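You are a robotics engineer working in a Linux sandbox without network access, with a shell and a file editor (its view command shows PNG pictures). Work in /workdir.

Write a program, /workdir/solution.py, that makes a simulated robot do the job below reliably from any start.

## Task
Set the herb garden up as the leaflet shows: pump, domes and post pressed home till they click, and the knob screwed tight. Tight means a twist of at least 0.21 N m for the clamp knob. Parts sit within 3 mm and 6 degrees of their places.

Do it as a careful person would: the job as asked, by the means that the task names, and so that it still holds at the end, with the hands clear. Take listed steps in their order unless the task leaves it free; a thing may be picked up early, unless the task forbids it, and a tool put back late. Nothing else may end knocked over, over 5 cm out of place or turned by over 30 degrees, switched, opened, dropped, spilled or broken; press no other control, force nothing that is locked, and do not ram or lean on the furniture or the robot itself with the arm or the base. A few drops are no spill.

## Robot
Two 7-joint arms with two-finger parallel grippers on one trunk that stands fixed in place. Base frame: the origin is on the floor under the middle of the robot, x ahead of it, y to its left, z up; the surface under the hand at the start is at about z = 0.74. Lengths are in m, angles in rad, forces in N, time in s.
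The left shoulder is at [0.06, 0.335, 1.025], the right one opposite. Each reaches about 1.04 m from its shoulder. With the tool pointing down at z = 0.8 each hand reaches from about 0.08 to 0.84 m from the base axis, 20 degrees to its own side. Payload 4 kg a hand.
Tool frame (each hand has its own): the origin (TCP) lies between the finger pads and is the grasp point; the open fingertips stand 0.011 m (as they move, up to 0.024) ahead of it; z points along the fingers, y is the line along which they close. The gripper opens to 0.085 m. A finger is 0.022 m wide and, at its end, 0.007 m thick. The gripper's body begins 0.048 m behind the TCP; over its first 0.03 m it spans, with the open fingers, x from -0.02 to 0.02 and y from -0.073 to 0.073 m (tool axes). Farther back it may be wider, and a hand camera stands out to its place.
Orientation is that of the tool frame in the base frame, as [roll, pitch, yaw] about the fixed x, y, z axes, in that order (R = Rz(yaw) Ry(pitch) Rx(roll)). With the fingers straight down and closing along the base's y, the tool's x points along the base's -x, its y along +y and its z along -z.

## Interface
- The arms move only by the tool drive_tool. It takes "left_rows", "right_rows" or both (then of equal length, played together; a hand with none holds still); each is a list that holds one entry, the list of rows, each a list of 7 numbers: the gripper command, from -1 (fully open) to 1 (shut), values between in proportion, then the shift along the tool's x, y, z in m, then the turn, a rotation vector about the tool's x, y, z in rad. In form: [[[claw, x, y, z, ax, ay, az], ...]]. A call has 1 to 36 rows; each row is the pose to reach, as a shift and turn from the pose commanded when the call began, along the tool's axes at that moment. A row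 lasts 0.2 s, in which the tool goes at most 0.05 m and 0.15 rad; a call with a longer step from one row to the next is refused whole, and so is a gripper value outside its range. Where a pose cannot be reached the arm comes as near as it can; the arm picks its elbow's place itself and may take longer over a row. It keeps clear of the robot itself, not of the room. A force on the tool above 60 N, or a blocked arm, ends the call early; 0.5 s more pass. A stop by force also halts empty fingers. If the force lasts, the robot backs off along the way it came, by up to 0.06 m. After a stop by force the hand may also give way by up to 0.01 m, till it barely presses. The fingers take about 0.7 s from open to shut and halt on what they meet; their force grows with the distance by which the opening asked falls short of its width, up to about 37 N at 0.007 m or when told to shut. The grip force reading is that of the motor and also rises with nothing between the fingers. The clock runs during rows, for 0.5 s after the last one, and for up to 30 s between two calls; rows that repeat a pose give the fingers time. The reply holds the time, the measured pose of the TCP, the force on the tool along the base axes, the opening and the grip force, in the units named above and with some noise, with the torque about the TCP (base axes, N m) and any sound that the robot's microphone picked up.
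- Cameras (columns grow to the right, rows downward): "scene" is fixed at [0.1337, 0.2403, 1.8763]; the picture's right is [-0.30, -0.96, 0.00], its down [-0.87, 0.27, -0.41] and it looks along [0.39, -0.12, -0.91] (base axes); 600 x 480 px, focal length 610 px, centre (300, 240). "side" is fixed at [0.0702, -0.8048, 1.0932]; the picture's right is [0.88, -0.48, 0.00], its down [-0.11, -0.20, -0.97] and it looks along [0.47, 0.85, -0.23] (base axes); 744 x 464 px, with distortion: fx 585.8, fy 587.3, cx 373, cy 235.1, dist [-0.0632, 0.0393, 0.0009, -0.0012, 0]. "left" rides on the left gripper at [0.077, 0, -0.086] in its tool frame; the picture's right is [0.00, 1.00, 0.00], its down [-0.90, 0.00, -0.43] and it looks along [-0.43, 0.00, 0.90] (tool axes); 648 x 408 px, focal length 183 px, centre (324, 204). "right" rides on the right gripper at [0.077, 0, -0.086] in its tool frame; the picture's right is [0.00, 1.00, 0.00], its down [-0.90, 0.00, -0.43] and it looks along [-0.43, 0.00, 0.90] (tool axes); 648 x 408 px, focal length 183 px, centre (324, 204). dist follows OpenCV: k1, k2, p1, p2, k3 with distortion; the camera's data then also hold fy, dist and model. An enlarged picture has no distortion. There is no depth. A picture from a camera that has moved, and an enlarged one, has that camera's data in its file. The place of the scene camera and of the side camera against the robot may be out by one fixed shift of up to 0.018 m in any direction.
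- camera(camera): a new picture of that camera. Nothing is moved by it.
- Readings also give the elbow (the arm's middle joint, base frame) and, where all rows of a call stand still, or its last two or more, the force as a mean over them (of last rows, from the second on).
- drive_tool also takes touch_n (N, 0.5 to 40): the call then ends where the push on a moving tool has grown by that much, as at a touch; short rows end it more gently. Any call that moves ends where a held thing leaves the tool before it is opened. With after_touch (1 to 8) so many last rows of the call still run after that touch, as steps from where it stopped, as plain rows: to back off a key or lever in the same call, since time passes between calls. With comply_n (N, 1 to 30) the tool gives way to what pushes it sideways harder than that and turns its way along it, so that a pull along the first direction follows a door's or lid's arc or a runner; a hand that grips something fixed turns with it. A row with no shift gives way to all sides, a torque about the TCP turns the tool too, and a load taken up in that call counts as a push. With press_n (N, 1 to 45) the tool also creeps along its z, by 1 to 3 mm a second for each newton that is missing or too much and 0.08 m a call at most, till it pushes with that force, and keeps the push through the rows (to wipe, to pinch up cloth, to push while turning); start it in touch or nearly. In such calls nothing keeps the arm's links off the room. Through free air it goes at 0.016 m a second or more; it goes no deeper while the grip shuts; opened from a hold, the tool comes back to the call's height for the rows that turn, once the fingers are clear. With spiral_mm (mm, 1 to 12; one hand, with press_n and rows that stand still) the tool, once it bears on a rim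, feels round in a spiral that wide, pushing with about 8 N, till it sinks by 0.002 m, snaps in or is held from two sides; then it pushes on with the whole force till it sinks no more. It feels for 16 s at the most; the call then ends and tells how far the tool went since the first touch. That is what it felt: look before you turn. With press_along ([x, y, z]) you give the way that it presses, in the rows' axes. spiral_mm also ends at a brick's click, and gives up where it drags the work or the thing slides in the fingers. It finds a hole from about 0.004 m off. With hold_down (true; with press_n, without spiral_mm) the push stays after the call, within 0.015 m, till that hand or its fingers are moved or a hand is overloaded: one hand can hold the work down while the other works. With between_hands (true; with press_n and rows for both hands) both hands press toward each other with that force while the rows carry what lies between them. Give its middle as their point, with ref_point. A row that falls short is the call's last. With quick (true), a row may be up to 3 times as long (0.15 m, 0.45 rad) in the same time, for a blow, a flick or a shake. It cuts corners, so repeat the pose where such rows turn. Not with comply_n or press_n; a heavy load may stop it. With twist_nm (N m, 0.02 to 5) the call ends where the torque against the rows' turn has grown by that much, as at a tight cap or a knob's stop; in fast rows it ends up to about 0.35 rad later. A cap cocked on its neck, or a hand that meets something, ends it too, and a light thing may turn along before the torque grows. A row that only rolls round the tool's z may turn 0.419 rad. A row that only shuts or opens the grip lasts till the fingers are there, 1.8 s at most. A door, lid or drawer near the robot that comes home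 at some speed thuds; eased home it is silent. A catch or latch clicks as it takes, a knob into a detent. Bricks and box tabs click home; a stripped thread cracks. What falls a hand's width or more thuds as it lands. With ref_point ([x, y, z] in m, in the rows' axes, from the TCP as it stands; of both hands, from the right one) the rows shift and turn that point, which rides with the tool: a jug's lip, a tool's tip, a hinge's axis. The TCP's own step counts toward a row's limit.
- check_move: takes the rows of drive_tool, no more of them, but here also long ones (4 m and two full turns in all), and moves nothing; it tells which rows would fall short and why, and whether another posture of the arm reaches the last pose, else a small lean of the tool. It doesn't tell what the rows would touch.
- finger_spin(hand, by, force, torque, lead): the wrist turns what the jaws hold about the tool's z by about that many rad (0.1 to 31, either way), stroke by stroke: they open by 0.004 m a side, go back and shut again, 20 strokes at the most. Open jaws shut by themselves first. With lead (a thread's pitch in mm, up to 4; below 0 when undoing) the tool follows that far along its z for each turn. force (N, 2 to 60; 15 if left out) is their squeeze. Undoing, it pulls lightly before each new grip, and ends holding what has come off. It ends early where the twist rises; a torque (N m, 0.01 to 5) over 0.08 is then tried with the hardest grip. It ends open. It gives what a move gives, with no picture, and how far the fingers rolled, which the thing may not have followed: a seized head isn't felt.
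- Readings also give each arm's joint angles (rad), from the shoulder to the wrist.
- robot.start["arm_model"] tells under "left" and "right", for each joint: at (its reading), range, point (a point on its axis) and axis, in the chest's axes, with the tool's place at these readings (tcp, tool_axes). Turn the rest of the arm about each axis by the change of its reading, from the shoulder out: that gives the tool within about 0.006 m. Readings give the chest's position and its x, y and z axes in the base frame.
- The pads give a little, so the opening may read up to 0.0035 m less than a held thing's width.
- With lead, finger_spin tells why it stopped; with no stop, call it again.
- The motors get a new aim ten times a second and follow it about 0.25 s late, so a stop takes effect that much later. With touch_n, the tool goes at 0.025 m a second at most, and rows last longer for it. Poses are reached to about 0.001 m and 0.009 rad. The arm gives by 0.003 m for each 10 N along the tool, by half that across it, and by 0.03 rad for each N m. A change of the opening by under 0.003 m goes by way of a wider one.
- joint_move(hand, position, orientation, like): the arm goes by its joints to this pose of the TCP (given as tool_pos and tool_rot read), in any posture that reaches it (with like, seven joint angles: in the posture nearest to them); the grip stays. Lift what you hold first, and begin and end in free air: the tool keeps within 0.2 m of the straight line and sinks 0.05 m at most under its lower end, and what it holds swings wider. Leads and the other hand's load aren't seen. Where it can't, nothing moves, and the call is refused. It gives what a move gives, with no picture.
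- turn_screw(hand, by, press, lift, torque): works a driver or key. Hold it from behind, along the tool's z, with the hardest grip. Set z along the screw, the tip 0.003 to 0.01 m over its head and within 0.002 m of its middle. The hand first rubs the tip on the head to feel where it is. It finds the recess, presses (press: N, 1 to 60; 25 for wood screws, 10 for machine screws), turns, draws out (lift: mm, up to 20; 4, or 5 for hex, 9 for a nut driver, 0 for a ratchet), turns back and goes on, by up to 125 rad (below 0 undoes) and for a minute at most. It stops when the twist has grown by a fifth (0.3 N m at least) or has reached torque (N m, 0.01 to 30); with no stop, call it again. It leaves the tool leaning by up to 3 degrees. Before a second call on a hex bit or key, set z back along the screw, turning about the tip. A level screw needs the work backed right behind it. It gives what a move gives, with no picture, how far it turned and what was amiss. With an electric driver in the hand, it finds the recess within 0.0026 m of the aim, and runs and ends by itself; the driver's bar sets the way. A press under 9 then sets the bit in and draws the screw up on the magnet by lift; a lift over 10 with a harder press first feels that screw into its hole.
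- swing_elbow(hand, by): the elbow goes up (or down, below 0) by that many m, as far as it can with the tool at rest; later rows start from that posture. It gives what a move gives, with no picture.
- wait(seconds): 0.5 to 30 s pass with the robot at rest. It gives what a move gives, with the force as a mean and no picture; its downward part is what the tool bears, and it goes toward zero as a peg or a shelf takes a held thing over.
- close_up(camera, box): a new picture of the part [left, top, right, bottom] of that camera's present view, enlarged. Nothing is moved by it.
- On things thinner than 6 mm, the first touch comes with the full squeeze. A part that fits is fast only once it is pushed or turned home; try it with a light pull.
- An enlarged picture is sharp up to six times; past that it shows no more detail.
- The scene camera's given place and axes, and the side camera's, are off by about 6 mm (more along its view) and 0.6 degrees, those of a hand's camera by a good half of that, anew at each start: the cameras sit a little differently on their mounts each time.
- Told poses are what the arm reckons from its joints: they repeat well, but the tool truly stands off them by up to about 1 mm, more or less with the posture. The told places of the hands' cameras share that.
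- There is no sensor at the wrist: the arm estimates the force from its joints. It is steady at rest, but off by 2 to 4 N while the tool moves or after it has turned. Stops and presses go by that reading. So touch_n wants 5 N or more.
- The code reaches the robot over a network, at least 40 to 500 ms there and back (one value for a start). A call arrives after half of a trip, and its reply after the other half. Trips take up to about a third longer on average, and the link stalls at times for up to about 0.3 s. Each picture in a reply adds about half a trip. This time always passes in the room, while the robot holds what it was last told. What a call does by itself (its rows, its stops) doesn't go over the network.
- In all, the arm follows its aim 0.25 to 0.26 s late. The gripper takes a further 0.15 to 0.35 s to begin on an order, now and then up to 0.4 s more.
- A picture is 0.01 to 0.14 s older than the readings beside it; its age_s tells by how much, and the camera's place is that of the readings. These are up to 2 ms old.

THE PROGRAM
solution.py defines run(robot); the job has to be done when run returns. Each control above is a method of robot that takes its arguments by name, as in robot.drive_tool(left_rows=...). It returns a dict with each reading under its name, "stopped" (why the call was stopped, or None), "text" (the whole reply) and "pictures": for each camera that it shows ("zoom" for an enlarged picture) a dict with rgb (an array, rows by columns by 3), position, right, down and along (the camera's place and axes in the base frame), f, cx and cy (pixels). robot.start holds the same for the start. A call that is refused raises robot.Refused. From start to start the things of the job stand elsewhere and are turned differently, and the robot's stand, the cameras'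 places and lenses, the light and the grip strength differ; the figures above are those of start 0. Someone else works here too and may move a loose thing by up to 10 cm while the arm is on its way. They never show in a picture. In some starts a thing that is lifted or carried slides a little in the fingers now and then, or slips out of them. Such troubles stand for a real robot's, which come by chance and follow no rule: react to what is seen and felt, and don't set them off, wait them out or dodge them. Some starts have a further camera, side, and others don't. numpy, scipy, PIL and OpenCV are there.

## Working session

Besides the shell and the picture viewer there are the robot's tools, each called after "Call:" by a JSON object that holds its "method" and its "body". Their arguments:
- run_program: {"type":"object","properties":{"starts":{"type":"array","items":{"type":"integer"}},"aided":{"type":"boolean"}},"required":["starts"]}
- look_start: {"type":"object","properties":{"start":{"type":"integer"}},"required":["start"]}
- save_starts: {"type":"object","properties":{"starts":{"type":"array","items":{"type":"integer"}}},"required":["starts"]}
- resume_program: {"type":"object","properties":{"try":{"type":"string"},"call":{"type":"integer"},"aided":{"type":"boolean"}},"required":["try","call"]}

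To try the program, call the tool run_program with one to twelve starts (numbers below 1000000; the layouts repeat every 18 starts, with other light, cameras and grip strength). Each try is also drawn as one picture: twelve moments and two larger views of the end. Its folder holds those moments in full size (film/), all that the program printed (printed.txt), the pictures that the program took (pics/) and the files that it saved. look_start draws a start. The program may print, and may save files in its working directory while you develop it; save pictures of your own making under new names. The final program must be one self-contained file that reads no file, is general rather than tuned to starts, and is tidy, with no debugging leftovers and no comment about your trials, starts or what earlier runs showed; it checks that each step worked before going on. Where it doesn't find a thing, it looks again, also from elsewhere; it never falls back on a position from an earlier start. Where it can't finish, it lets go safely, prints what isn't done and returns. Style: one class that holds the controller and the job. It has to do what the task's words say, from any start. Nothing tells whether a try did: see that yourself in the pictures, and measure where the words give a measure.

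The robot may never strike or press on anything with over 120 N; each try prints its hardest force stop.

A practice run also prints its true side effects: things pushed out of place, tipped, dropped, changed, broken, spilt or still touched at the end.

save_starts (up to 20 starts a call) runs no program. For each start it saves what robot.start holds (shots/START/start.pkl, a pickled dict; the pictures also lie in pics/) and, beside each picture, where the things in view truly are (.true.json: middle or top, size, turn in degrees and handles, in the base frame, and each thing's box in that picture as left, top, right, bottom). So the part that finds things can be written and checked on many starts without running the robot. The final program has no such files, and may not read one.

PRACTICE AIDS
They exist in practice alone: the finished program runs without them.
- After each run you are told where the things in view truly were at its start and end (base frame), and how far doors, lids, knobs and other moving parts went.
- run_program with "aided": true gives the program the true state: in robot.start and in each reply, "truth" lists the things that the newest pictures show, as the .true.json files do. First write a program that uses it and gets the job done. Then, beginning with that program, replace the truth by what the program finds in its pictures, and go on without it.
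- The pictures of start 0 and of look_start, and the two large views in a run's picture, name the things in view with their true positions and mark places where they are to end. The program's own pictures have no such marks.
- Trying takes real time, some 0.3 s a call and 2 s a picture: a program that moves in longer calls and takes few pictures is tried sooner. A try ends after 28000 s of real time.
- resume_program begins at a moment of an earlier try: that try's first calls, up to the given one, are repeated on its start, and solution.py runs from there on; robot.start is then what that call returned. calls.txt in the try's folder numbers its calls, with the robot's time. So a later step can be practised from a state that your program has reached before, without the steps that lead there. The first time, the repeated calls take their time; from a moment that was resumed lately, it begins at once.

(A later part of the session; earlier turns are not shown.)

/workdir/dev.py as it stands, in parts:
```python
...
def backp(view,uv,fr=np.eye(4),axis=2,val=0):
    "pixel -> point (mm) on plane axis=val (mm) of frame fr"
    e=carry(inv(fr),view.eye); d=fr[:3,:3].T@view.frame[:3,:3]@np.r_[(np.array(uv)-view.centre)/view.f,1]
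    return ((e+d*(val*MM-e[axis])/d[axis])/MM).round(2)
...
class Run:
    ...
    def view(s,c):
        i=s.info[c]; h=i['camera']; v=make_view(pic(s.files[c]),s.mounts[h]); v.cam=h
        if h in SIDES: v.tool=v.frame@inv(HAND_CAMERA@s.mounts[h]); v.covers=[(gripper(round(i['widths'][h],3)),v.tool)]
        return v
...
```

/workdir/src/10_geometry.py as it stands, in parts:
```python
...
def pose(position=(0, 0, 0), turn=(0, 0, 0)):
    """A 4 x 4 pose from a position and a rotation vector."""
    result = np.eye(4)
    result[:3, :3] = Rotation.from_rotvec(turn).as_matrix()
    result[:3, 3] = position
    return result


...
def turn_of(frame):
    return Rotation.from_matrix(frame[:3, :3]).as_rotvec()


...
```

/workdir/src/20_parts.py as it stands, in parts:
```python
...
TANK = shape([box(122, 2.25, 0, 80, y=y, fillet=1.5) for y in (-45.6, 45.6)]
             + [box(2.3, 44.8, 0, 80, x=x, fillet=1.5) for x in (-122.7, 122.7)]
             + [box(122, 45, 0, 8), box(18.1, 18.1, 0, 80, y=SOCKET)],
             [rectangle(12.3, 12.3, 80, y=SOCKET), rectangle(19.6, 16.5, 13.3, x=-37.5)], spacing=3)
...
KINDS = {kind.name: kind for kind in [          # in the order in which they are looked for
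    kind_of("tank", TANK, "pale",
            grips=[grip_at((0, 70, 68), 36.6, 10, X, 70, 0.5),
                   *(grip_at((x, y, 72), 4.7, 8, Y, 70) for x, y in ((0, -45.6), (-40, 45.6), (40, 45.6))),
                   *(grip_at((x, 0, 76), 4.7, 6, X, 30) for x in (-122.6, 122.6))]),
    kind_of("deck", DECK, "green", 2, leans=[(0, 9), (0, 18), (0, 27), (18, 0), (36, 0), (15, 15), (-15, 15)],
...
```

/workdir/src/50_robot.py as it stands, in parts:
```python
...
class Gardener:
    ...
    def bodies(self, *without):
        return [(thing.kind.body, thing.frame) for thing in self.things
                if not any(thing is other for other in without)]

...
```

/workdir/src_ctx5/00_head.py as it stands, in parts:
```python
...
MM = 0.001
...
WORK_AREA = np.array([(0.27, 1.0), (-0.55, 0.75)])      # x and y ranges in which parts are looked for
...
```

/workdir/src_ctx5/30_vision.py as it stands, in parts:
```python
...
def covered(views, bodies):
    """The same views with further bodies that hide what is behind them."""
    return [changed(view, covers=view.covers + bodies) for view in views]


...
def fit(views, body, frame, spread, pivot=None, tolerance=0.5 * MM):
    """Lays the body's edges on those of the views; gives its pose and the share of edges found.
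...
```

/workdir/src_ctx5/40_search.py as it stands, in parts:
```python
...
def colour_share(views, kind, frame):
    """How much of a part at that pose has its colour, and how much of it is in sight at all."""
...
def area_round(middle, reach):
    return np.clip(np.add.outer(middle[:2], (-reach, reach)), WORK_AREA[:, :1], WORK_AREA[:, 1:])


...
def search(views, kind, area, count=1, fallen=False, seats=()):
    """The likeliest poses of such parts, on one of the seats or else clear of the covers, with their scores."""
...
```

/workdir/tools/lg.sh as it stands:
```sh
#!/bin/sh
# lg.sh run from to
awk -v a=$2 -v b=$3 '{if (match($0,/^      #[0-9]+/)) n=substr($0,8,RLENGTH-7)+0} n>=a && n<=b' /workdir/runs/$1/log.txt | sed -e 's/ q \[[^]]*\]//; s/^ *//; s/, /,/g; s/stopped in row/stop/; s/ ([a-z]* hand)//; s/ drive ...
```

```bash
cd /workdir && sh tools/lg.sh 025_start20 48 72 200 | grep -v "settle \(dome\|plug\|knob\|hood\|pack\)"; echo; sh tools/lg.sh 025_start20 139 142 200 | grep -v "settle \(dome\|plug\|knob\|hood\|pack\)";  sh tools/lg.sh 025_start20 150 200 200 | grep -v "settle \(dome\|plug\|knob\|hood\|pack\|tank\)"
```

```text
#48 t132.1 l 2  [0.6955,0.2785,0.7816] F [-0.6,-0.7,0.3] w 0.042
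#49 t133.8 l 6  [0.6948,0.2792,0.8695] F [-0.4,0.8,-0.7] w 0.042
PLAN deck [475.2 422.1 740.0|y94.3 l0.0] left grip [-38.   0.   7.] head 4>-2 tilt 0>0 to [698.1 240.5 808.0|y88.1 l0.0] cost 0.0 0.1s #49
#50 t136.4 l 9  [0.4781,0.3852,0.84] F [-0.5,1.0,-0.7] w 0.0528
settle deck pic 51 0.81 col 0.81 0.97 (-1.1 -1.2 0.0|0.0 0.0 0.1)  ERR(0.5 -0.9 -0.0 y0.4 tilt0)
#52 t137.3 l 1  [0.4801,0.3835,0.8302] F [0.2,1.0,-0.5] w 0.0528
#53 t140.5 l 13 12 [0.4787,0.3833,0.7687] F [-1.0,-1.2,0.7] w 0.0528
#54 t141.6 l 3 12 [0.4799,0.3835,0.7639] F [-0.8,0.9,-0.4] w 0.0528
#55 t143.5 l 1  [0.4797,0.3833,0.7645] F [-0.6,1.8,-1.1] w 0.0348
#56 t144.4 l 2  [0.4797,0.3834,0.7645] F [1.2,1.9,0.2] w 0.0348
TAKE True w 34.8
#57 t146.2 l 6  [0.4802,0.3828,0.8396] F [1.2,0.6,-1.7] w 0.0348
#58 t150.1 l 12  [0.6801,0.2125,0.8641] F [-1.5,0.3,-1.3] w 0.0348
load deck pic 59 0.86/0.86 (-0.3 -0.2 1.4|-0.1 -0.2 0.3)  ERR(0.6 -0.7 2.5 y0.5 tilt0)
settle tank pic 59 0.78 col 1.00 0.67 (0.3 -0.4 0.0|0.0 0.0 -0.2)  ERR(0.9 -0.5 -0.0 y-0.1 tilt0)
#60 t152.0 l 2  [0.6961,0.2035,0.8624] F [0.2,0.3,-0.7] w 0.0348
#61 t153.6 l 5 8 [0.6961,0.2033,0.8477] F [0.3,-0.5,-2.3] w 0.0348
#62 t156.7 l 16 7 [0.6965,0.203,0.8368] F [-0.1,-1.5,1.5] w 0.0348 stop 13: TOUCH
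#63 t158.0 l 3  [0.6954,0.2036,0.8411] F [-0.6,-0.5,2.0] w 0.0348
#64 t160.5 l 11 7 [0.6955,0.2032,0.8365] F [-0.9,-0.7,1.4] w 0.0352 stop 10: TOUCH
#65 t161.6 l 3  [0.6952,0.2016,0.8391] F [-0.5,0.3,-2.5] w 0.0352
#66 t163.8 l 10 7 [0.6966,0.2015,0.8342] F [1.2,0.7,1.7] w 0.0348 stop 8: TOUCH
#67 t164.9 l 3  [0.6965,0.2028,0.8371] F [0.9,-2.9,2.0] w 0.0348
#68 t167.3 l 9 7 [0.6963,0.2035,0.8324] F [-1.0,-0.4,-1.5] w 0.0348 stop 9: TOUCH
PUSH deck True click False off (0.6 -0.2 0.8|-0.0 0.7 0.0) #68 t167
#69 t168.4 l 1  [0.6965,0.2045,0.8326] F [-0.1,2.5,-0.7] w 0.0452
#70 t169.4 l 2  [0.6963,0.2041,0.8324] F [-0.4,2.4,-0.2] w 0.0452
#71 t170.6 l 3  [0.6961,0.2043,0.8727] F [0.3,2.0,-0.9] w 0.0452
fit deck pic 72 0.77 (-0.1 -1.7 4.0|0.8 0.9 0.4)  ERR(1.5 -0.9 4.0 y0.3 tilt0)
Setback: the deck does not sit as it should

#140 t325.5 l 14  [0.7016,-0.2398,0.8789] F [1.2,-1.2,-0.8] w 0.06
settle basket pic 141 0.68 col 1.00 1.00 (-1.7 -0.9 0.0|0.0 0.0 0.0)  ERR(-0.2 -1.1 0.0 tilt0)
#142 t326.6 l 1  [0.7004,-0.2407,0.8694] F [-1.2,-1.2,-0.4] w 0.06
#150 t345.1 l 36  [0.4242,0.5836,1.0996] F [-0.7,-0.8,0.0] w 0.0596
#151 t348.1 l 12  [0.1996,0.6,1.0993] F [-1.1,-0.1,0.8] w 0.0596
TRUTH {'basket': 1} ('basket',[0.703,-0.246,0.765],0,0.74) ('basket',[0.494,0.106,0.765],0,0.74) ('basket',[0.695,0.164,0.809],0,0.784)
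settle basket pic 156 0.85 col 1.00 1.00 (-0.0 0.0 0.0|0.0 0.0 0.0)  ERR(-1.3 -0.2 0.0 tilt0)
search basket x1 pic 156 0.83[703.0 -247.2 740.0|y-0.0 l0.0] ERR(0.0 -1.2 0.0 tilt0) 0.43[702.5 -524.6 755.1|y-87.8 l73.4] ERR(0.4 -302.6 -2.7 tilt0) 0.32[700.8 -229.6 755.1|y-8.8 l73.4] ERR(21.5 12.7
#157 t356.7 r 20  [0.6136,-0.3301,1.0504] F [-3.6,1.3,-0.2] w 0.0848
#159 t360.7 r 17  [0.6036,-0.2608,1.0506] F [-2.7,-2.0,-3.1] w 0.0848
#161 t364.9 r 17  [0.5946,-0.1917,1.0503] F [-2.1,0.1,-2.1] w 0.0848
search basket x3 pic 162 0.86[702.6 -246.1 740.0|y-0.0 l0.0] ERR(-0.4 -0.1 0.0 tilt0) 6.9s
PLAN basket [702.6 -246.1 740.0|y-0.0 l0.0] left grip [ 0.  0. 45.] head -45>28 tilt 37>37 to [697.2 240.3 784.0|y72.9 l0.0] cost 3.0 1.2s #162
#163 t378.3 r 23  [0.1997,-0.599,1.1008] F [-3.1,1.5,-3.3] w 0.0848
#164 t386.1 l 36  [0.7272,-0.0396,1.0987] F [0.9,-0.5,-0.4] w 0.0596
#165 t389.2 l 12  [0.6979,-0.241,0.8767] F [-0.3,-1.1,0.7] w 0.0596
settle basket pic 166 0.67 col 1.00 1.00 (0.2 -0.7 0.0|0.0 0.0 0.0)  ERR(-0.1 -0.9 0.0 tilt0)
#167 t390.2 l 1  [0.6978,-0.2423,0.8687] F [-0.1,-1.6,0.0] w 0.0596
#168 t393.3 l 13 12 [0.6982,-0.2428,0.808] F [-1.1,2.3,0.1] w 0.0596
#169 t394.5 l 3 12 [0.6982,-0.2422,0.8028] F [0.2,-0.4,1.4] w 0.0596
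#170 t396.3 l 1  [0.6985,-0.2428,0.8038] F [1.4,0.1,2.1] w 0.0468
#171 t397.3 l 2  [0.6984,-0.2428,0.8038] F [1.4,-0.3,2.5] w 0.0468
#172 t398.4 l 1  [0.6984,-0.2427,0.8033] F [-0.5,-1.4,-0.1] w 0.0608
#173 t399.4 l 2  [0.6985,-0.2427,0.8035] F [-0.3,-1.4,-0.1] w 0.0608
#174 t401.1 l 6  [0.6987,-0.2418,0.8786] F [0.3,-0.5,-0.4] w 0.0608
Setback: the fingers did not get hold of the basket
#175 t408.9 l 36  [0.4245,0.5838,1.0975] F [1.0,-2.3,1.7] w 0.0608
#176 t411.9 l 12  [0.2012,0.6011,1.101] F [-0.9,-0.3,0.8] w 0.0608
TRUTH {'basket': 1} ('basket',[0.703,-0.246,0.765],0,0.74) ('basket',[0.494,0.106,0.765],0,0.74) ('basket',[0.695,0.164,0.809],0,0.784)
settle basket pic 181 0.85 col 1.00 1.00 (-0.0 -0.0 0.0|0.0 0.0 0.0)  ERR(-1.3 -0.2 0.0 tilt0)
search basket x1 pic 181 0.83[703.0 -247.1 740.0|y-0.0 l0.0] ERR(0.0 -1.1 0.0 tilt0) 0.20[501.7 118.1 839.8|y-0.0 l180.0] ERR(7.7 12.1 49.8 tilt0) 0.19[509.1 124.0 740.0|y-0.0 l0.0] ERR(15.1 18.0 0.0 
#182 t421.0 r 20  [0.6135,-0.331,1.0497] F [-2.4,1.4,-1.0] w 0.0848
#184 t425.0 r 17  [0.6041,-0.2608,1.0508] F [-1.9,-0.6,-2.8] w 0.0848
#186 t429.0 r 17  [0.5949,-0.1915,1.0504] F [-0.9,0.8,-2.3] w 0.0848
search basket x3 pic 187 0.85[702.5 -245.9 740.0|y-0.0 l0.0] ERR(-0.5 0.1 0.0 tilt0) 6.3s
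PLAN basket [702.5 -245.9 740.0|y-0.0 l0.0] left grip [ 0.  0. 45.] head -45>28 tilt 37>37 to [697.2 240.3 784.0|y72.9 l0.0] cost 3.0 1.1s #187
#188 t441.8 r 23  [0.1999,-0.6002,1.0993] F [-1.9,-0.2,-1.2] w 0.0848
#189 t449.6 l 36  [0.721,-0.0729,1.0989] F [2.0,0.1,-0.2] w 0.0608
#190 t453.1 l 11  [0.6973,-0.243,0.8805] F [0.1,-1.1,0.4] w 0.0608
settle basket pic 191 0.65 col 1.00 1.00 (0.6 -1.2 0.0|0.0 0.0 0.0)  ERR(0.0 -1.1 0.0 tilt0)
#192 t454.7 l 1  [0.6989,-0.2428,0.8677] F [0.5,-1.2,0.9] w 0.0608
#193 t457.7 l 12 12 [0.6989,-0.243,0.8076] F [-0.1,1.0,-0.5] w 0.0608
#194 t459.6 l 3 12 [0.6994,-0.2426,0.8045] F [0.8,-1.6,0.2] w 0.0608
#195 t460.9 l 1  [0.6989,-0.243,0.8049] F [0.9,-0.3,2.0] w 0.0412
#196 t461.9 l 2  [0.6989,-0.2429,0.8049] F [1.1,-0.5,2.7] w 0.0412
TAKE True w 41.2
#197 t464.4 l 6  [0.6992,-0.2422,0.8785] F [0.6,-0.7,1.2] w 0.0412
#198 t468.8 l 19  [0.6921,0.1625,0.9125] F [1.4,-0.8,0.8] w 0.0408
load basket pic 199 0.85/0.85 (-1.1 0.9 -4.4|0.2 0.5 0.0)  ERR(0.3 -1.1 2.4 tilt1)
fit deck pic 199 0.60 (-0.1 -0.3 -0.0|0.0 0.0 -0.4)  ERR(-0.9 0.6 -0.0 y-0.0 tilt0)
#200 t471.2 l 5  [0.6924,0.2375,0.9164] F [-0.1,-1.6,0.7] w 0.0408
```

```bash
cd /workdir && cat > /tmp/t4.py <<'E'
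import sys,time; sys.path.insert(0,'/workdir')
from dev import *
K=KINDS['tank']
def sight(v,area,n):
    out=[]
    for f,s in search([v],K,area,n):
        d=norm(f[:3,3]-v.eye)
        f2,s2=fit([v],TANK,f,[0.012,0.012,0.035*d]+[0.015]*3,pose(f[:3,3],turn_of(v.frame)),max(0.5*MM,1.2*d/v.f))
        out.append('%.2f>%.2f c%.2f %s'%(s,s2,colour_share([v],K,f2)[0],f[:2,3].round(3)))
    return out
R=Run('025_start24')
cs=[c for c in sorted(R.info) if 16<c<160 and R.info[c]['camera']!='scene']
for c in cs[:9]+[108,114,126,139,152]:
    v=R.view(c); mid=backp(v,v.centre*0+(324,204),val=780)*MM
    print(c,mid[:2].round(2),sight(covered([v],R.bodies(c))[0],area_round(mid,.13),1))
for r in sorted(glob.glob('runs/02[05]_*')):
    R=Run(r[5:]); R.mounts={'scene':np.eye(4)}; c=R.scenes()[0]; v=R.scene(c)
    c2=min(k for k in R.info if k>c+4)
    print(r,sight(covered([v],R.bodies(c2,['tank']))[0],WORK_AREA,2))
E
python /tmp/t4.py
```

```text
18 [0.69 0.14] ['0.60>0.77 c0.84 [0.656 0.112]']
20 [0.67 0.11] ['0.57>0.67 c1.00 [0.65  0.108]']
22 [0.7 0.1] ['0.53>0.72 c0.99 [0.645 0.112]']
24 [0.89 0.15] ['0.33>0.45 c0.52 [0.749 0.1  ]']
26 [0.88 0.11] ['0.44>0.44 c0.91 [0.738 0.169]']
28 [0.93 0.1 ] ['0.35>0.37 c0.81 [0.816 0.114]']
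30 [0.85 0.07] ['0.46>0.49 c0.73 [0.748 0.112]']
32 [0.85 0.01] ['0.38>0.40 c0.87 [0.734 0.085]']
34 [ 0.89 -0.01] ['0.37>0.34 c0.98 [ 0.819 -0.13 ]']
108 [0.61 0.01] ['0.49>0.59 c1.00 [0.649 0.11 ]']
114 [0.62 0.23] ['0.54>0.67 c0.95 [0.652 0.105]']
126 [0.61 0.65] ['0.36>0.37 c0.81 [0.465 0.495]']
139 [ 0.84 -0.2 ] ['0.35>0.35 c0.84 [ 0.94  -0.079]']
152 [0.84 0.22] ['0.41>0.41 c0.81 [0.742 0.108]']
runs/020_start10 ['0.74>0.84 c0.94 [0.714 0.133]', '0.29>0.30 c0.68 [0.717 0.343]']
runs/020_start11 ['0.71>0.77 c0.93 [0.753 0.137]', '0.35>0.44 c0.34 [0.842 0.155]']
runs/020_start12 ['0.80>0.87 c0.71 [0.683 0.072]', '0.39>0.44 c0.66 [0.675 0.147]']
runs/020_start13 ['0.76>0.80 c1.00 [0.623 0.038]', '0.44>0.46 c0.71 [0.726 0.105]']
runs/020_start14 ['0.71>0.78 c0.89 [ 0.654 -0.023]']
runs/020_start15 ['0.63>0.78 c0.85 [0.679 0.196]', '0.29>0.34 c0.64 [0.765 0.166]']
runs/020_start16 ['0.75>0.80 c0.86 [0.674 0.083]', '0.35>0.46 c0.65 [0.769 0.073]']
runs/020_start17 ['0.75>0.80 c0.99 [0.669 0.249]', '0.32>0.35 c0.66 [0.798 0.186]']
runs/025_start14 ['0.71>0.78 c0.89 [ 0.654 -0.023]']
runs/025_start18 ['0.77>0.81 c0.98 [0.63  0.066]', '0.32>0.36 c0.69 [0.585 0.002]']
runs/025_start19 ['0.74>0.76 c0.92 [0.762 0.112]']
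runs/025_start20 ['0.82>0.84 c0.95 [0.679 0.237]', '0.35>0.36 c0.72 [0.71  0.129]']
runs/025_start21 ['0.67>0.70 c0.94 [0.683 0.071]', '0.32>0.36 c0.67 [0.827 0.115]']
runs/025_start22 ['0.67>0.78 c0.95 [0.703 0.096]', '0.28>0.30 c0.80 [0.806 0.011]']
runs/025_start24 ['0.46>0.57 c1.00 [0.643 0.111]', '0.36>0.36 c0.93 [0.821 0.124]']
runs/025_start5 ['0.78>0.81 c0.98 [0.734 0.144]', '0.30>0.31 c0.70 [0.77  0.042]']
```

```bash
cd /workdir && cat > tools/stat.py <<'E'
import sys,re,glob,numpy as np,collections
D=collections.defaultdict(list)
for pat in sys.argv[1:]:
  for r in sorted(glob.glob(f'/workdir/runs/{pat}*')):
    prev=''
    for l in open(r+'/log.txt'):
        l=l.strip()
        if l.startswith('#'): continue
        m=re.match(r'(load|fit|settle) (\w+) pic \d+ ([\d.]+).*?\((\S+) (\S+) (\S+)\|(\S+) (\S+) (\S+)\).*ERR\((\S+) (\S+) (\S+)',l)
        if m and (m[1]=='load' or prev.startswith('PUSH') and m[1]=='fit'): D[m[1],m[2]].append([float(x) for x in m.groups()[2:]])
        prev=l
np.set_printoptions(precision=2,suppress=True,linewidth=200)
for k in sorted(D):
    a=np.array(D[k]); print(k,len(a),'\n  mean',a.mean(0),'\n  min ',a.min(0),'\n  max ',a.max(0))
E
python tools/stat.py 020 025; sh tools/lg.sh 025_start19 326 345 330
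```

```text
('fit', 'basket') 45 
  mean [ 0.87  0.15  0.02  1.28  0.06  0.13  0.01  0.1  -0.1   1.28] 
  min  [ 0.84 -1.3  -0.8   0.2  -0.3  -0.4  -0.2  -1.4  -1.2   0.2 ] 
  max  [0.9 1.5 1.7 3.  0.4 0.5 0.3 1.4 1.  3. ]
('fit', 'deck') 16 
  mean [ 0.86  0.24 -0.36  0.91  0.19  0.13  0.07  0.17 -0.09  0.91] 
  min  [ 0.73 -0.3  -1.7  -0.3  -0.4  -0.2  -0.2  -0.9  -1.   -0.3 ] 
  max  [0.93 0.8  0.5  4.   0.8  0.9  0.4  1.5  0.9  4.  ]
('fit', 'hood') 16 
  mean [ 0.69 -0.07  0.46 -1.56  1.09  0.11 -0.01  0.47  0.08 -1.45] 
  min  [ 0.56 -1.3  -0.8  -3.9   0.6  -0.8  -0.7  -0.7  -1.   -3.6 ] 
  max  [0.86 1.   2.3  0.1  2.   0.9  0.6  1.6  0.9  0.2 ]
('fit', 'knob') 15 
  mean [ 0.8   0.03 -0.15  1.23 -0.03  0.05  0.02  0.24  0.25  1.23] 
  min  [ 0.76 -1.2  -2.4   0.4  -0.6  -0.4  -0.2  -1.2  -1.1   0.4 ] 
  max  [0.83 1.1  2.5  2.1  0.8  1.1  0.2  1.4  1.7  2.1 ]
('fit', 'plug') 45 
  mean [ 0.82  0.28 -0.14  2.03 -0.02  0.16 -0.03  0.41 -0.27  1.77] 
  min  [ 0.75 -0.7  -1.1   0.4  -1.4  -1.2  -0.4  -1.1  -1.7   0.1 ] 
  max  [0.93 1.1  0.5  4.   0.8  1.3  0.3  1.7  1.6  3.7 ]
('fit', 'post') 3 
  mean [ 0.63  1.7  -0.1   0.13  0.   -0.53  0.03 10.83  1.63 -3.53] 
  min  [ 0.54  0.   -1.9  -0.8  -0.7  -1.4  -0.2   7.    0.8  -6.  ] 
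  max  [ 0.69  2.7   1.    0.9   0.4   0.2   0.2  16.5   2.4  -0.9 ]
('load', 'basket') 21 
  mean [ 0.79  0.35 -0.24  0.09 -0.09 -0.22  0.01  0.34 -0.07  1.  ] 
  min  [ 0.72 -1.1  -1.5  -4.4  -1.1  -1.8  -0.1  -0.8  -1.1   0.2 ] 
  max  [0.85 1.7  1.3  1.1  0.5  0.6  0.1  1.3  1.4  2.4 ]
('load', 'deck') 8 
  mean [ 0.87  0.08 -0.1   0.31 -0.07  0.1   0.11  0.14 -0.48  0.76] 
  min  [ 0.86 -0.5  -0.6  -0.5  -0.8  -0.2  -0.1  -0.5  -0.9  -0.  ] 
  max  [0.89 0.5  0.4  1.4  0.2  0.5  0.3  0.6  0.1  2.5 ]
('load', 'dome') 21 
  mean [ 0.86  0.16 -0.21  1.2  -0.21 -0.1  -0.    0.37 -0.08 -1.06] 
  min  [ 0.8 -0.6 -1.1  0.2 -0.9 -1.  -0.1 -1.2 -1.7 -2. ] 
  max  [0.9 1.1 0.4 3.2 0.4 0.5 0.1 1.5 1.7 0.8]
('load', 'hood') 7 
  mean [ 0.63 -0.29 -0.33 -1.54  1.04  0.8   0.03  0.34 -0.    0.67] 
  min  [ 0.44 -1.4  -1.8  -5.3  -0.4  -0.5  -0.2  -0.5  -0.8  -0.5 ] 
  max  [0.82 0.4  0.4  2.2  6.4  4.1  0.4  1.3  0.5  2.7 ]
('load', 'knob') 8 
  mean [ 0.78 -0.19 -0.25  0.7   0.05 -0.06  0.    0.01 -0.2   0.79] 
  min  [ 0.74 -1.6  -1.6  -0.5  -0.4  -0.5   0.   -0.5  -1.   -0.5 ] 
  max  [0.82 0.2  0.1  2.   0.4  0.3  0.   0.9  1.1  1.8 ]
('load', 'plug') 21 
  mean [ 0.83 -0.14 -0.03 -0.34 -0.1   0.   -0.02  0.04  0.15 -0.03] 
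  min  [ 0.79 -0.9  -0.5  -2.   -0.5  -0.5  -0.1  -1.   -1.3  -1.1 ] 
  max  [0.89 1.2  0.5  0.8  0.2  0.6  0.1  1.1  2.2  1.5 ]
('load', 'post') 7 
  mean [ 0.78  0.49  0.17  0.16  0.06 -0.04  0.1  -0.47  0.3  -0.2 ] 
  min  [ 0.71 -1.1  -0.1  -0.8  -0.1  -1.   -0.1  -0.9  -0.6  -1.1 ] 
  max  [0.82 4.3  0.8  1.5  0.3  0.5  0.4  0.1  2.   0.6 ]
('load', 'pump') 8 
  mean [ 0.8  -0.1  -0.06 -0.61 -0.06 -0.    0.09  0.17 -0.29  0.8 ] 
  min  [ 0.5 -1.2 -0.7 -6.1 -4.3 -0.8 -0.1 -0.8 -1.  -0.5] 
  max  [0.87 0.2  0.8  1.2  1.4  0.7  0.6  1.   0.7  2.4 ]
#326 t741.6 l 27  [0.6269,0.1182,1.0401] F [1.4,0.6,-0.7] w 0.0487
settle knob pic 327 0.76 col 0.99 1.00 (-0.4 1.4 0.0|0.0 0.0 0.0)  ERR(-0.2 -0.1 -0.0 tilt0)
#328 t744.0 l 8 12 [0.6261,0.1185,1.0041] F [0.0,0.1,0.4] w 0.0487
#329 t808.2 l finge 0  [0.6263,0.1181,1.0023] F [-2.3,0.6,1.6] w 0.0443 fingers rolled: 15.708 strokes: 6
#330 t810.5 l 32 12 [0.6259,0.1182,1.0014] F [-0.1,-2.0,0.5] w 0.0483 left hand out of reach,approached as far as the arm can: row 6 (row 6: joint 6,7 at its end (1 is at the shoulder); short by 0.001 m and 0.122 rad)
#331 t882.3 l finge 0  [0.6154,0.1176,1.0001] F [1.0,-2.6,0.3] w 0.0441 fingers rolled: 12.392 strokes: 6
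#332 t884.4 l 31 12 [0.6158,0.1182,0.9991] F [-0.2,2.4,0.0] w 0.0487 left hand out of reach,approached as far as the arm can: row 5 (row 5: joint 6,7 at its end (1 is at the shoulder); short by 0.001 m and 0.087 rad)
#333 t952.0 l finge 0  [0.5912,0.125,0.9992] F [-0.6,1.3,-2.3] w 0.0441 fingers rolled: 9.756 strokes: 6 stopped: the twist at the wrist rose to the torque asked for
#334 t953.2 l 1  [0.5912,0.125,0.9992] F [-0.3,1.4,-2.6] w 0.0487
#335 t954.2 l 2  [0.5912,0.125,0.9992] F [0.1,1.8,-2.4] w 0.0487
#336 t955.1 l 2  [0.5911,0.1247,1.0288] F [1.1,2.6,-1.6] w 0.0487
#337 t958.0 l 11  [0.5969,0.2022,1.0996] F [-0.2,1.7,-1.4] w 0.0487
fit hood pic 338 0.12 (-5.4 -2.1 -0.0|0.0 0.0 0.9)  ERR(37.8 -9.0 -0.0 y6.9 tilt0)
fit tank pic 338 0.27 (-6.7 -3.5 -0.0|0.0 0.0 -2.1)  ERR(38.8 -11.4 -0.0 y-0.1 tilt0)
#339 t963.4 l 22  [0.1995,0.5996,1.1012] F [0.1,2.6,-1.9] w 0.0487
TRUTH {}
search tank x1 pic 344 0.57[656.4 107.5 740.0|y74.3 l0.0] ERR(1.9 0.4 0.0 y0.3 tilt0) 3.6s
Setback: the hood is not where it was left
#345 t972.7 l 22  [0.595,0.1943,1.0995] F [-0.9,2.0,-2.0] w 0.0487
fit hood pic 346 0.72 (-6.0 2.6 -0.0|0.0 0.0 -4.1)  ERR(-1.1 -0.3 -0.0 y0.2 tilt0)
fit tank pic 346 0.68 (-1.1 2.0 -0.0|0.0 0.0 -0.0)  ERR(-0.3 -0.1 -0.0 y0.3 tilt0)
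HOOD -4.1
PLAN hood [652.3 102.5 955.0|y70.2 l0.0] right grip [-32.   0.  10.] head 70>70 tilt 25>25 to [652.3 102.5 955.0|y70.2 l0.0] cost 3.4 0.3s #346
```

```bash
cd /workdir && for r in 025_start19 025_start20 025_start21 025_start14 025_start5 020_start11 020_start13; do echo $r; grep -B1 "finge 0" runs/$r/log.txt | sed -E 's/F \[[^]]*\]//; s/ +/ /g; s/the twist at the wrist rose to the//' | cut -c1-170; done
```

```text
025_start19
 #328 t744.0 l drive 8 12 [0.6261, 0.1185, 1.0041] w 0.0487 q [ 0.2 0.8 -0.4 0.8 0.3 1.6 -0.1]
 #329 t808.2 l finge 0 [0.6263, 0.1181, 1.0023] w 0.0443 q [ 0.1 0.8 -0.7 0.8 0.5 1.6 2.9] fingers rolled: 15.708 strokes: 6
 #330 t810.5 l drive 32 12 [0.6259, 0.1182, 1.0014] w 0.0483 q [ 0. 1.2 -1.9 0.8 1.6 2. 3.1] left hand out of reach, approached as far as the arm can: row 6 (row 6: joint
 #331 t882.3 l finge 0 [0.6154, 0.1176, 1.0001] w 0.0441 q [ 0. 0.9 -0.9 0.9 0.6 1.6 2.9] fingers rolled: 12.392 strokes: 6
 #332 t884.4 l drive 31 12 [0.6158, 0.1182, 0.9991] w 0.0487 q [-0. 1.3 -2. 0.9 1.6 2. 3.1] left hand out of reach, approached as far as the arm can: row 5 (row 5: joint 
 #333 t952.0 l finge 0 [0.5912, 0.125, 0.9992] w 0.0441 q [ 0.1 0.7 -0.5 1.1 0.3 1.4 -0.2] fingers rolled: 9.756 strokes: 6 stopped:  torque asked for
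--
 #362 t1015.3 l drive 8 12 [0.5933, 0.1248, 1.0041] w 0.0487 q [ 0.2 0.7 -0.4 1. 0.3 1.5 -0.2]
 #363 t1028.8 l finge 0 [0.5927, 0.1234, 1.0049] w 0.0456 q [ 0.1 0.7 -0.5 1. 0.3 1.5 0.2] fingers rolled: 0.14 strokes: 2 stopped:  torque asked for
025_start20
 #399 t888.6 l drive 7 12 [0.6773, 0.2379, 1.0036] w 0.0488 q [ 0.1 0.8 -0.1 0.7 0.1 1.6 -0. ]
 #400 t953.0 l finge 0 [0.6782, 0.2383, 1.0034] w 0.0448 q [-0. 0.9 -0.5 0.7 0.4 1.6 2.8] fingers rolled: 15.533 strokes: 6
 #401 t959.5 l drive 30 12 [0.676, 0.2387, 1.0032] w 0.0488 q [ 0.2 0.8 0. 0.7 -0. 1.6 0. ]
 #402 t1024.5 l finge 0 [0.6779, 0.2386, 1.0013] w 0.0452 q [-0. 0.9 -0.5 0.7 0.4 1.6 2.8] fingers rolled: 15.533 strokes: 6
 #403 t1031.1 l drive 30 12 [0.677, 0.2381, 1.0034] w 0.0484 q [ 0.2 0.8 0. 0.7 -0. 1.6 0. ]
 #404 t1073.7 l finge 0 [0.678, 0.2381, 1.0028] w 0.046 q [ 0.2 0.8 0.1 0.7 -0.1 1.6 -0.3] fingers rolled: 6.789 strokes: 5 stopped:  torque asked for
025_start21
 #310 t710.2 l drive 7 12 [0.6277, 0.0705, 1.0038] w 0.0488 q [ 0.4 0.8 -0.1 0.7 0. 1.6 -0. ]
 #311 t775.1 l finge 0 [0.6288, 0.0702, 1.0033] w 0.0452 q [ 0.2 0.9 -0.6 0.7 0.4 1.6 2.8] fingers rolled: 15.533 strokes: 6
 #312 t781.8 l drive 30 12 [0.6271, 0.07, 1.0034] w 0.0481 q [ 0.4 0.8 -0. 0.7 0. 1.6 0. ]
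 #313 t844.7 l finge 0 [0.6277, 0.0706, 1.0018] w 0.0448 q [ 0.2 0.9 -0.6 0.7 0.4 1.6 2.8] fingers rolled: 15.533 strokes: 6
 #314 t851.3 l drive 30 12 [0.6274, 0.0707, 1.0034] w 0.0488 q [ 0.4 0.8 -0. 0.7 0. 1.6 0. ]
 #315 t894.1 l finge 0 [0.6281, 0.0704, 1.003] w 0.0461 q [ 0.4 0.8 0. 0.8 -0. 1.6 -0.3] fingers rolled: 6.772 strokes: 5 stopped:  torque asked for
--
 #336 t940.3 l drive 8 12 [0.6306, 0.0695, 1.0043] w 0.0488 q [ 0.5 0.8 0.1 0.7 -0.1 1.6 0. ]
 #337 t952.7 l finge 0 [0.6303, 0.0688, 1.0048] w 0.0448 q [ 0.4 0.8 0.1 0.7 -0.1 1.6 0.1] fingers rolled: 0.017 strokes: 2 stopped:  torque asked for
025_start14
 #312 t775.8 l drive 8 12 [0.6041, 0.0406, 1.0049] w 0.0483 q [ 0.6 0.8 0.3 0.8 -0.2 1.6 0.1]
 #313 t838.6 l finge 0 [0.6038, 0.0412, 1.0026] w 0.0448 q [ 0.3 0.9 -0.5 0.8 0.4 1.6 2.6] fingers rolled: 15.359 strokes: 6
 #314 t845.1 l drive 29 12 [0.6034, 0.0424, 1.0051] w 0.0488 q [ 0.5 0.8 0. 0.8 -0. 1.6 0. ]
 #315 t909.6 l finge 0 [0.6034, 0.0413, 1.0028] w 0.0456 q [ 0.3 0.9 -0.6 0.8 0.4 1.6 2.8] fingers rolled: 15.533 strokes: 6
 #316 t916.2 l drive 30 12 [0.6046, 0.0411, 1.0048] w 0.0483 q [ 0.5 0.8 -0. 0.8 0. 1.6 -0. ]
 #317 t959.0 l finge 0 [0.6035, 0.0414, 1.0043] w 0.0448 q [ 0.5 0.8 0. 0.8 -0. 1.6 -0.3] fingers rolled: 6.789 strokes: 5 stopped:  torque asked for
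025_start5
 #320 t754.4 l drive 7 12 [0.6587, 0.1476, 1.0037] w 0.0485 q [ 0.2 0.9 -0.3 0.7 0.2 1.6 -0.1]
 #321 t817.9 l finge 0 [0.6588, 0.1471, 1.0024] w 0.0445 q [ 0.1 0.9 -0.6 0.7 0.4 1.6 2.8] fingers rolled: 15.533 strokes: 6
 #322 t824.6 l drive 30 12 [0.6584, 0.146, 1.0038] w 0.0485 q [ 0.3 0.8 -0. 0.7 0. 1.6 0. ]
 #323 t890.3 l finge 0 [0.6589, 0.1468, 1.0015] w 0.0452 q [ 0.1 0.9 -0.5 0.7 0.4 1.6 2.8] fingers rolled: 15.533 strokes: 6
 #324 t896.9 l drive 30 12 [0.6581, 0.148, 1.0042] w 0.0485 q [ 0.3 0.8 0. 0.7 -0. 1.6 0. ]
 #325 t939.3 l finge 0 [0.6592, 0.147, 1.0037] w 0.046 q [ 0.3 0.8 0. 0.7 -0. 1.6 -0.2] fingers rolled: 6.789 strokes: 5 stopped:  torque asked for
020_start11
 #296 t628.5 l drive 8 12 [0.6657, 0.1656, 1.0046] w 0.0483 q [ 0.3 0.8 -0. 0.7 0. 1.6 0. ]
 #297 t693.1 l finge 0 [0.667, 0.1658, 1.0032] w 0.0456 q [ 0.1 0.9 -0.5 0.7 0.4 1.7 2.8] fingers rolled: 15.533 strokes: 6
 #298 t699.8 l drive 30 12 [0.6662, 0.1653, 1.0046] w 0.0489 q [0.3 0.8 0. 0.7 0. 1.6 0. ]
 #299 t764.3 l finge 0 [0.6673, 0.166, 1.0027] w 0.0453 q [ 0.1 0.9 -0.5 0.7 0.4 1.6 2.8] fingers rolled: 15.533 strokes: 6
 #300 t771.0 l drive 30 12 [0.6657, 0.1661, 1.0046] w 0.0483 q [ 0.3 0.8 0. 0.7 -0. 1.6 0. ]
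 #301 t814.2 l finge 0 [0.6659, 0.1659, 1.0045] w 0.0459 q [ 0.3 0.8 0. 0.7 -0. 1.6 -0.1] fingers rolled: 6.789 strokes: 5 stopped:  torque asked for
020_start13
 #309 t687.6 l drive 7 12 [0.6344, 0.0767, 1.0048] w 0.0483 q [ 0.4 0.8 -0.1 0.7 0. 1.6 -0. ]
 #310 t753.2 l finge 0 [0.6337, 0.0764, 1.0023] w 0.0448 q [ 0.2 0.9 -0.6 0.7 0.4 1.6 2.8] fingers rolled: 15.533 strokes: 6
 #311 t760.0 l drive 30 12 [0.6346, 0.0763, 1.0047] w 0.048 q [ 0.4 0.8 -0. 0.7 0. 1.6 0. ]
 #312 t824.8 l finge 0 [0.6346, 0.0768, 1.0024] w 0.0454 q [ 0.2 0.9 -0.6 0.7 0.4 1.6 2.8] fingers rolled: 15.533 strokes: 6
 #313 t831.4 l drive 30 12 [0.6339, 0.0771, 1.0048] w 0.0483 q [ 0.4 0.8 -0. 0.7 0. 1.6 0. ]
 #314 t874.4 l finge 0 [0.6342, 0.0766, 1.0046] w 0.0448 q [ 0.4 0.8 0. 0.7 -0. 1.6 -0.3] fingers rolled: 6.789 strokes: 5 stopped:  torque asked for
```

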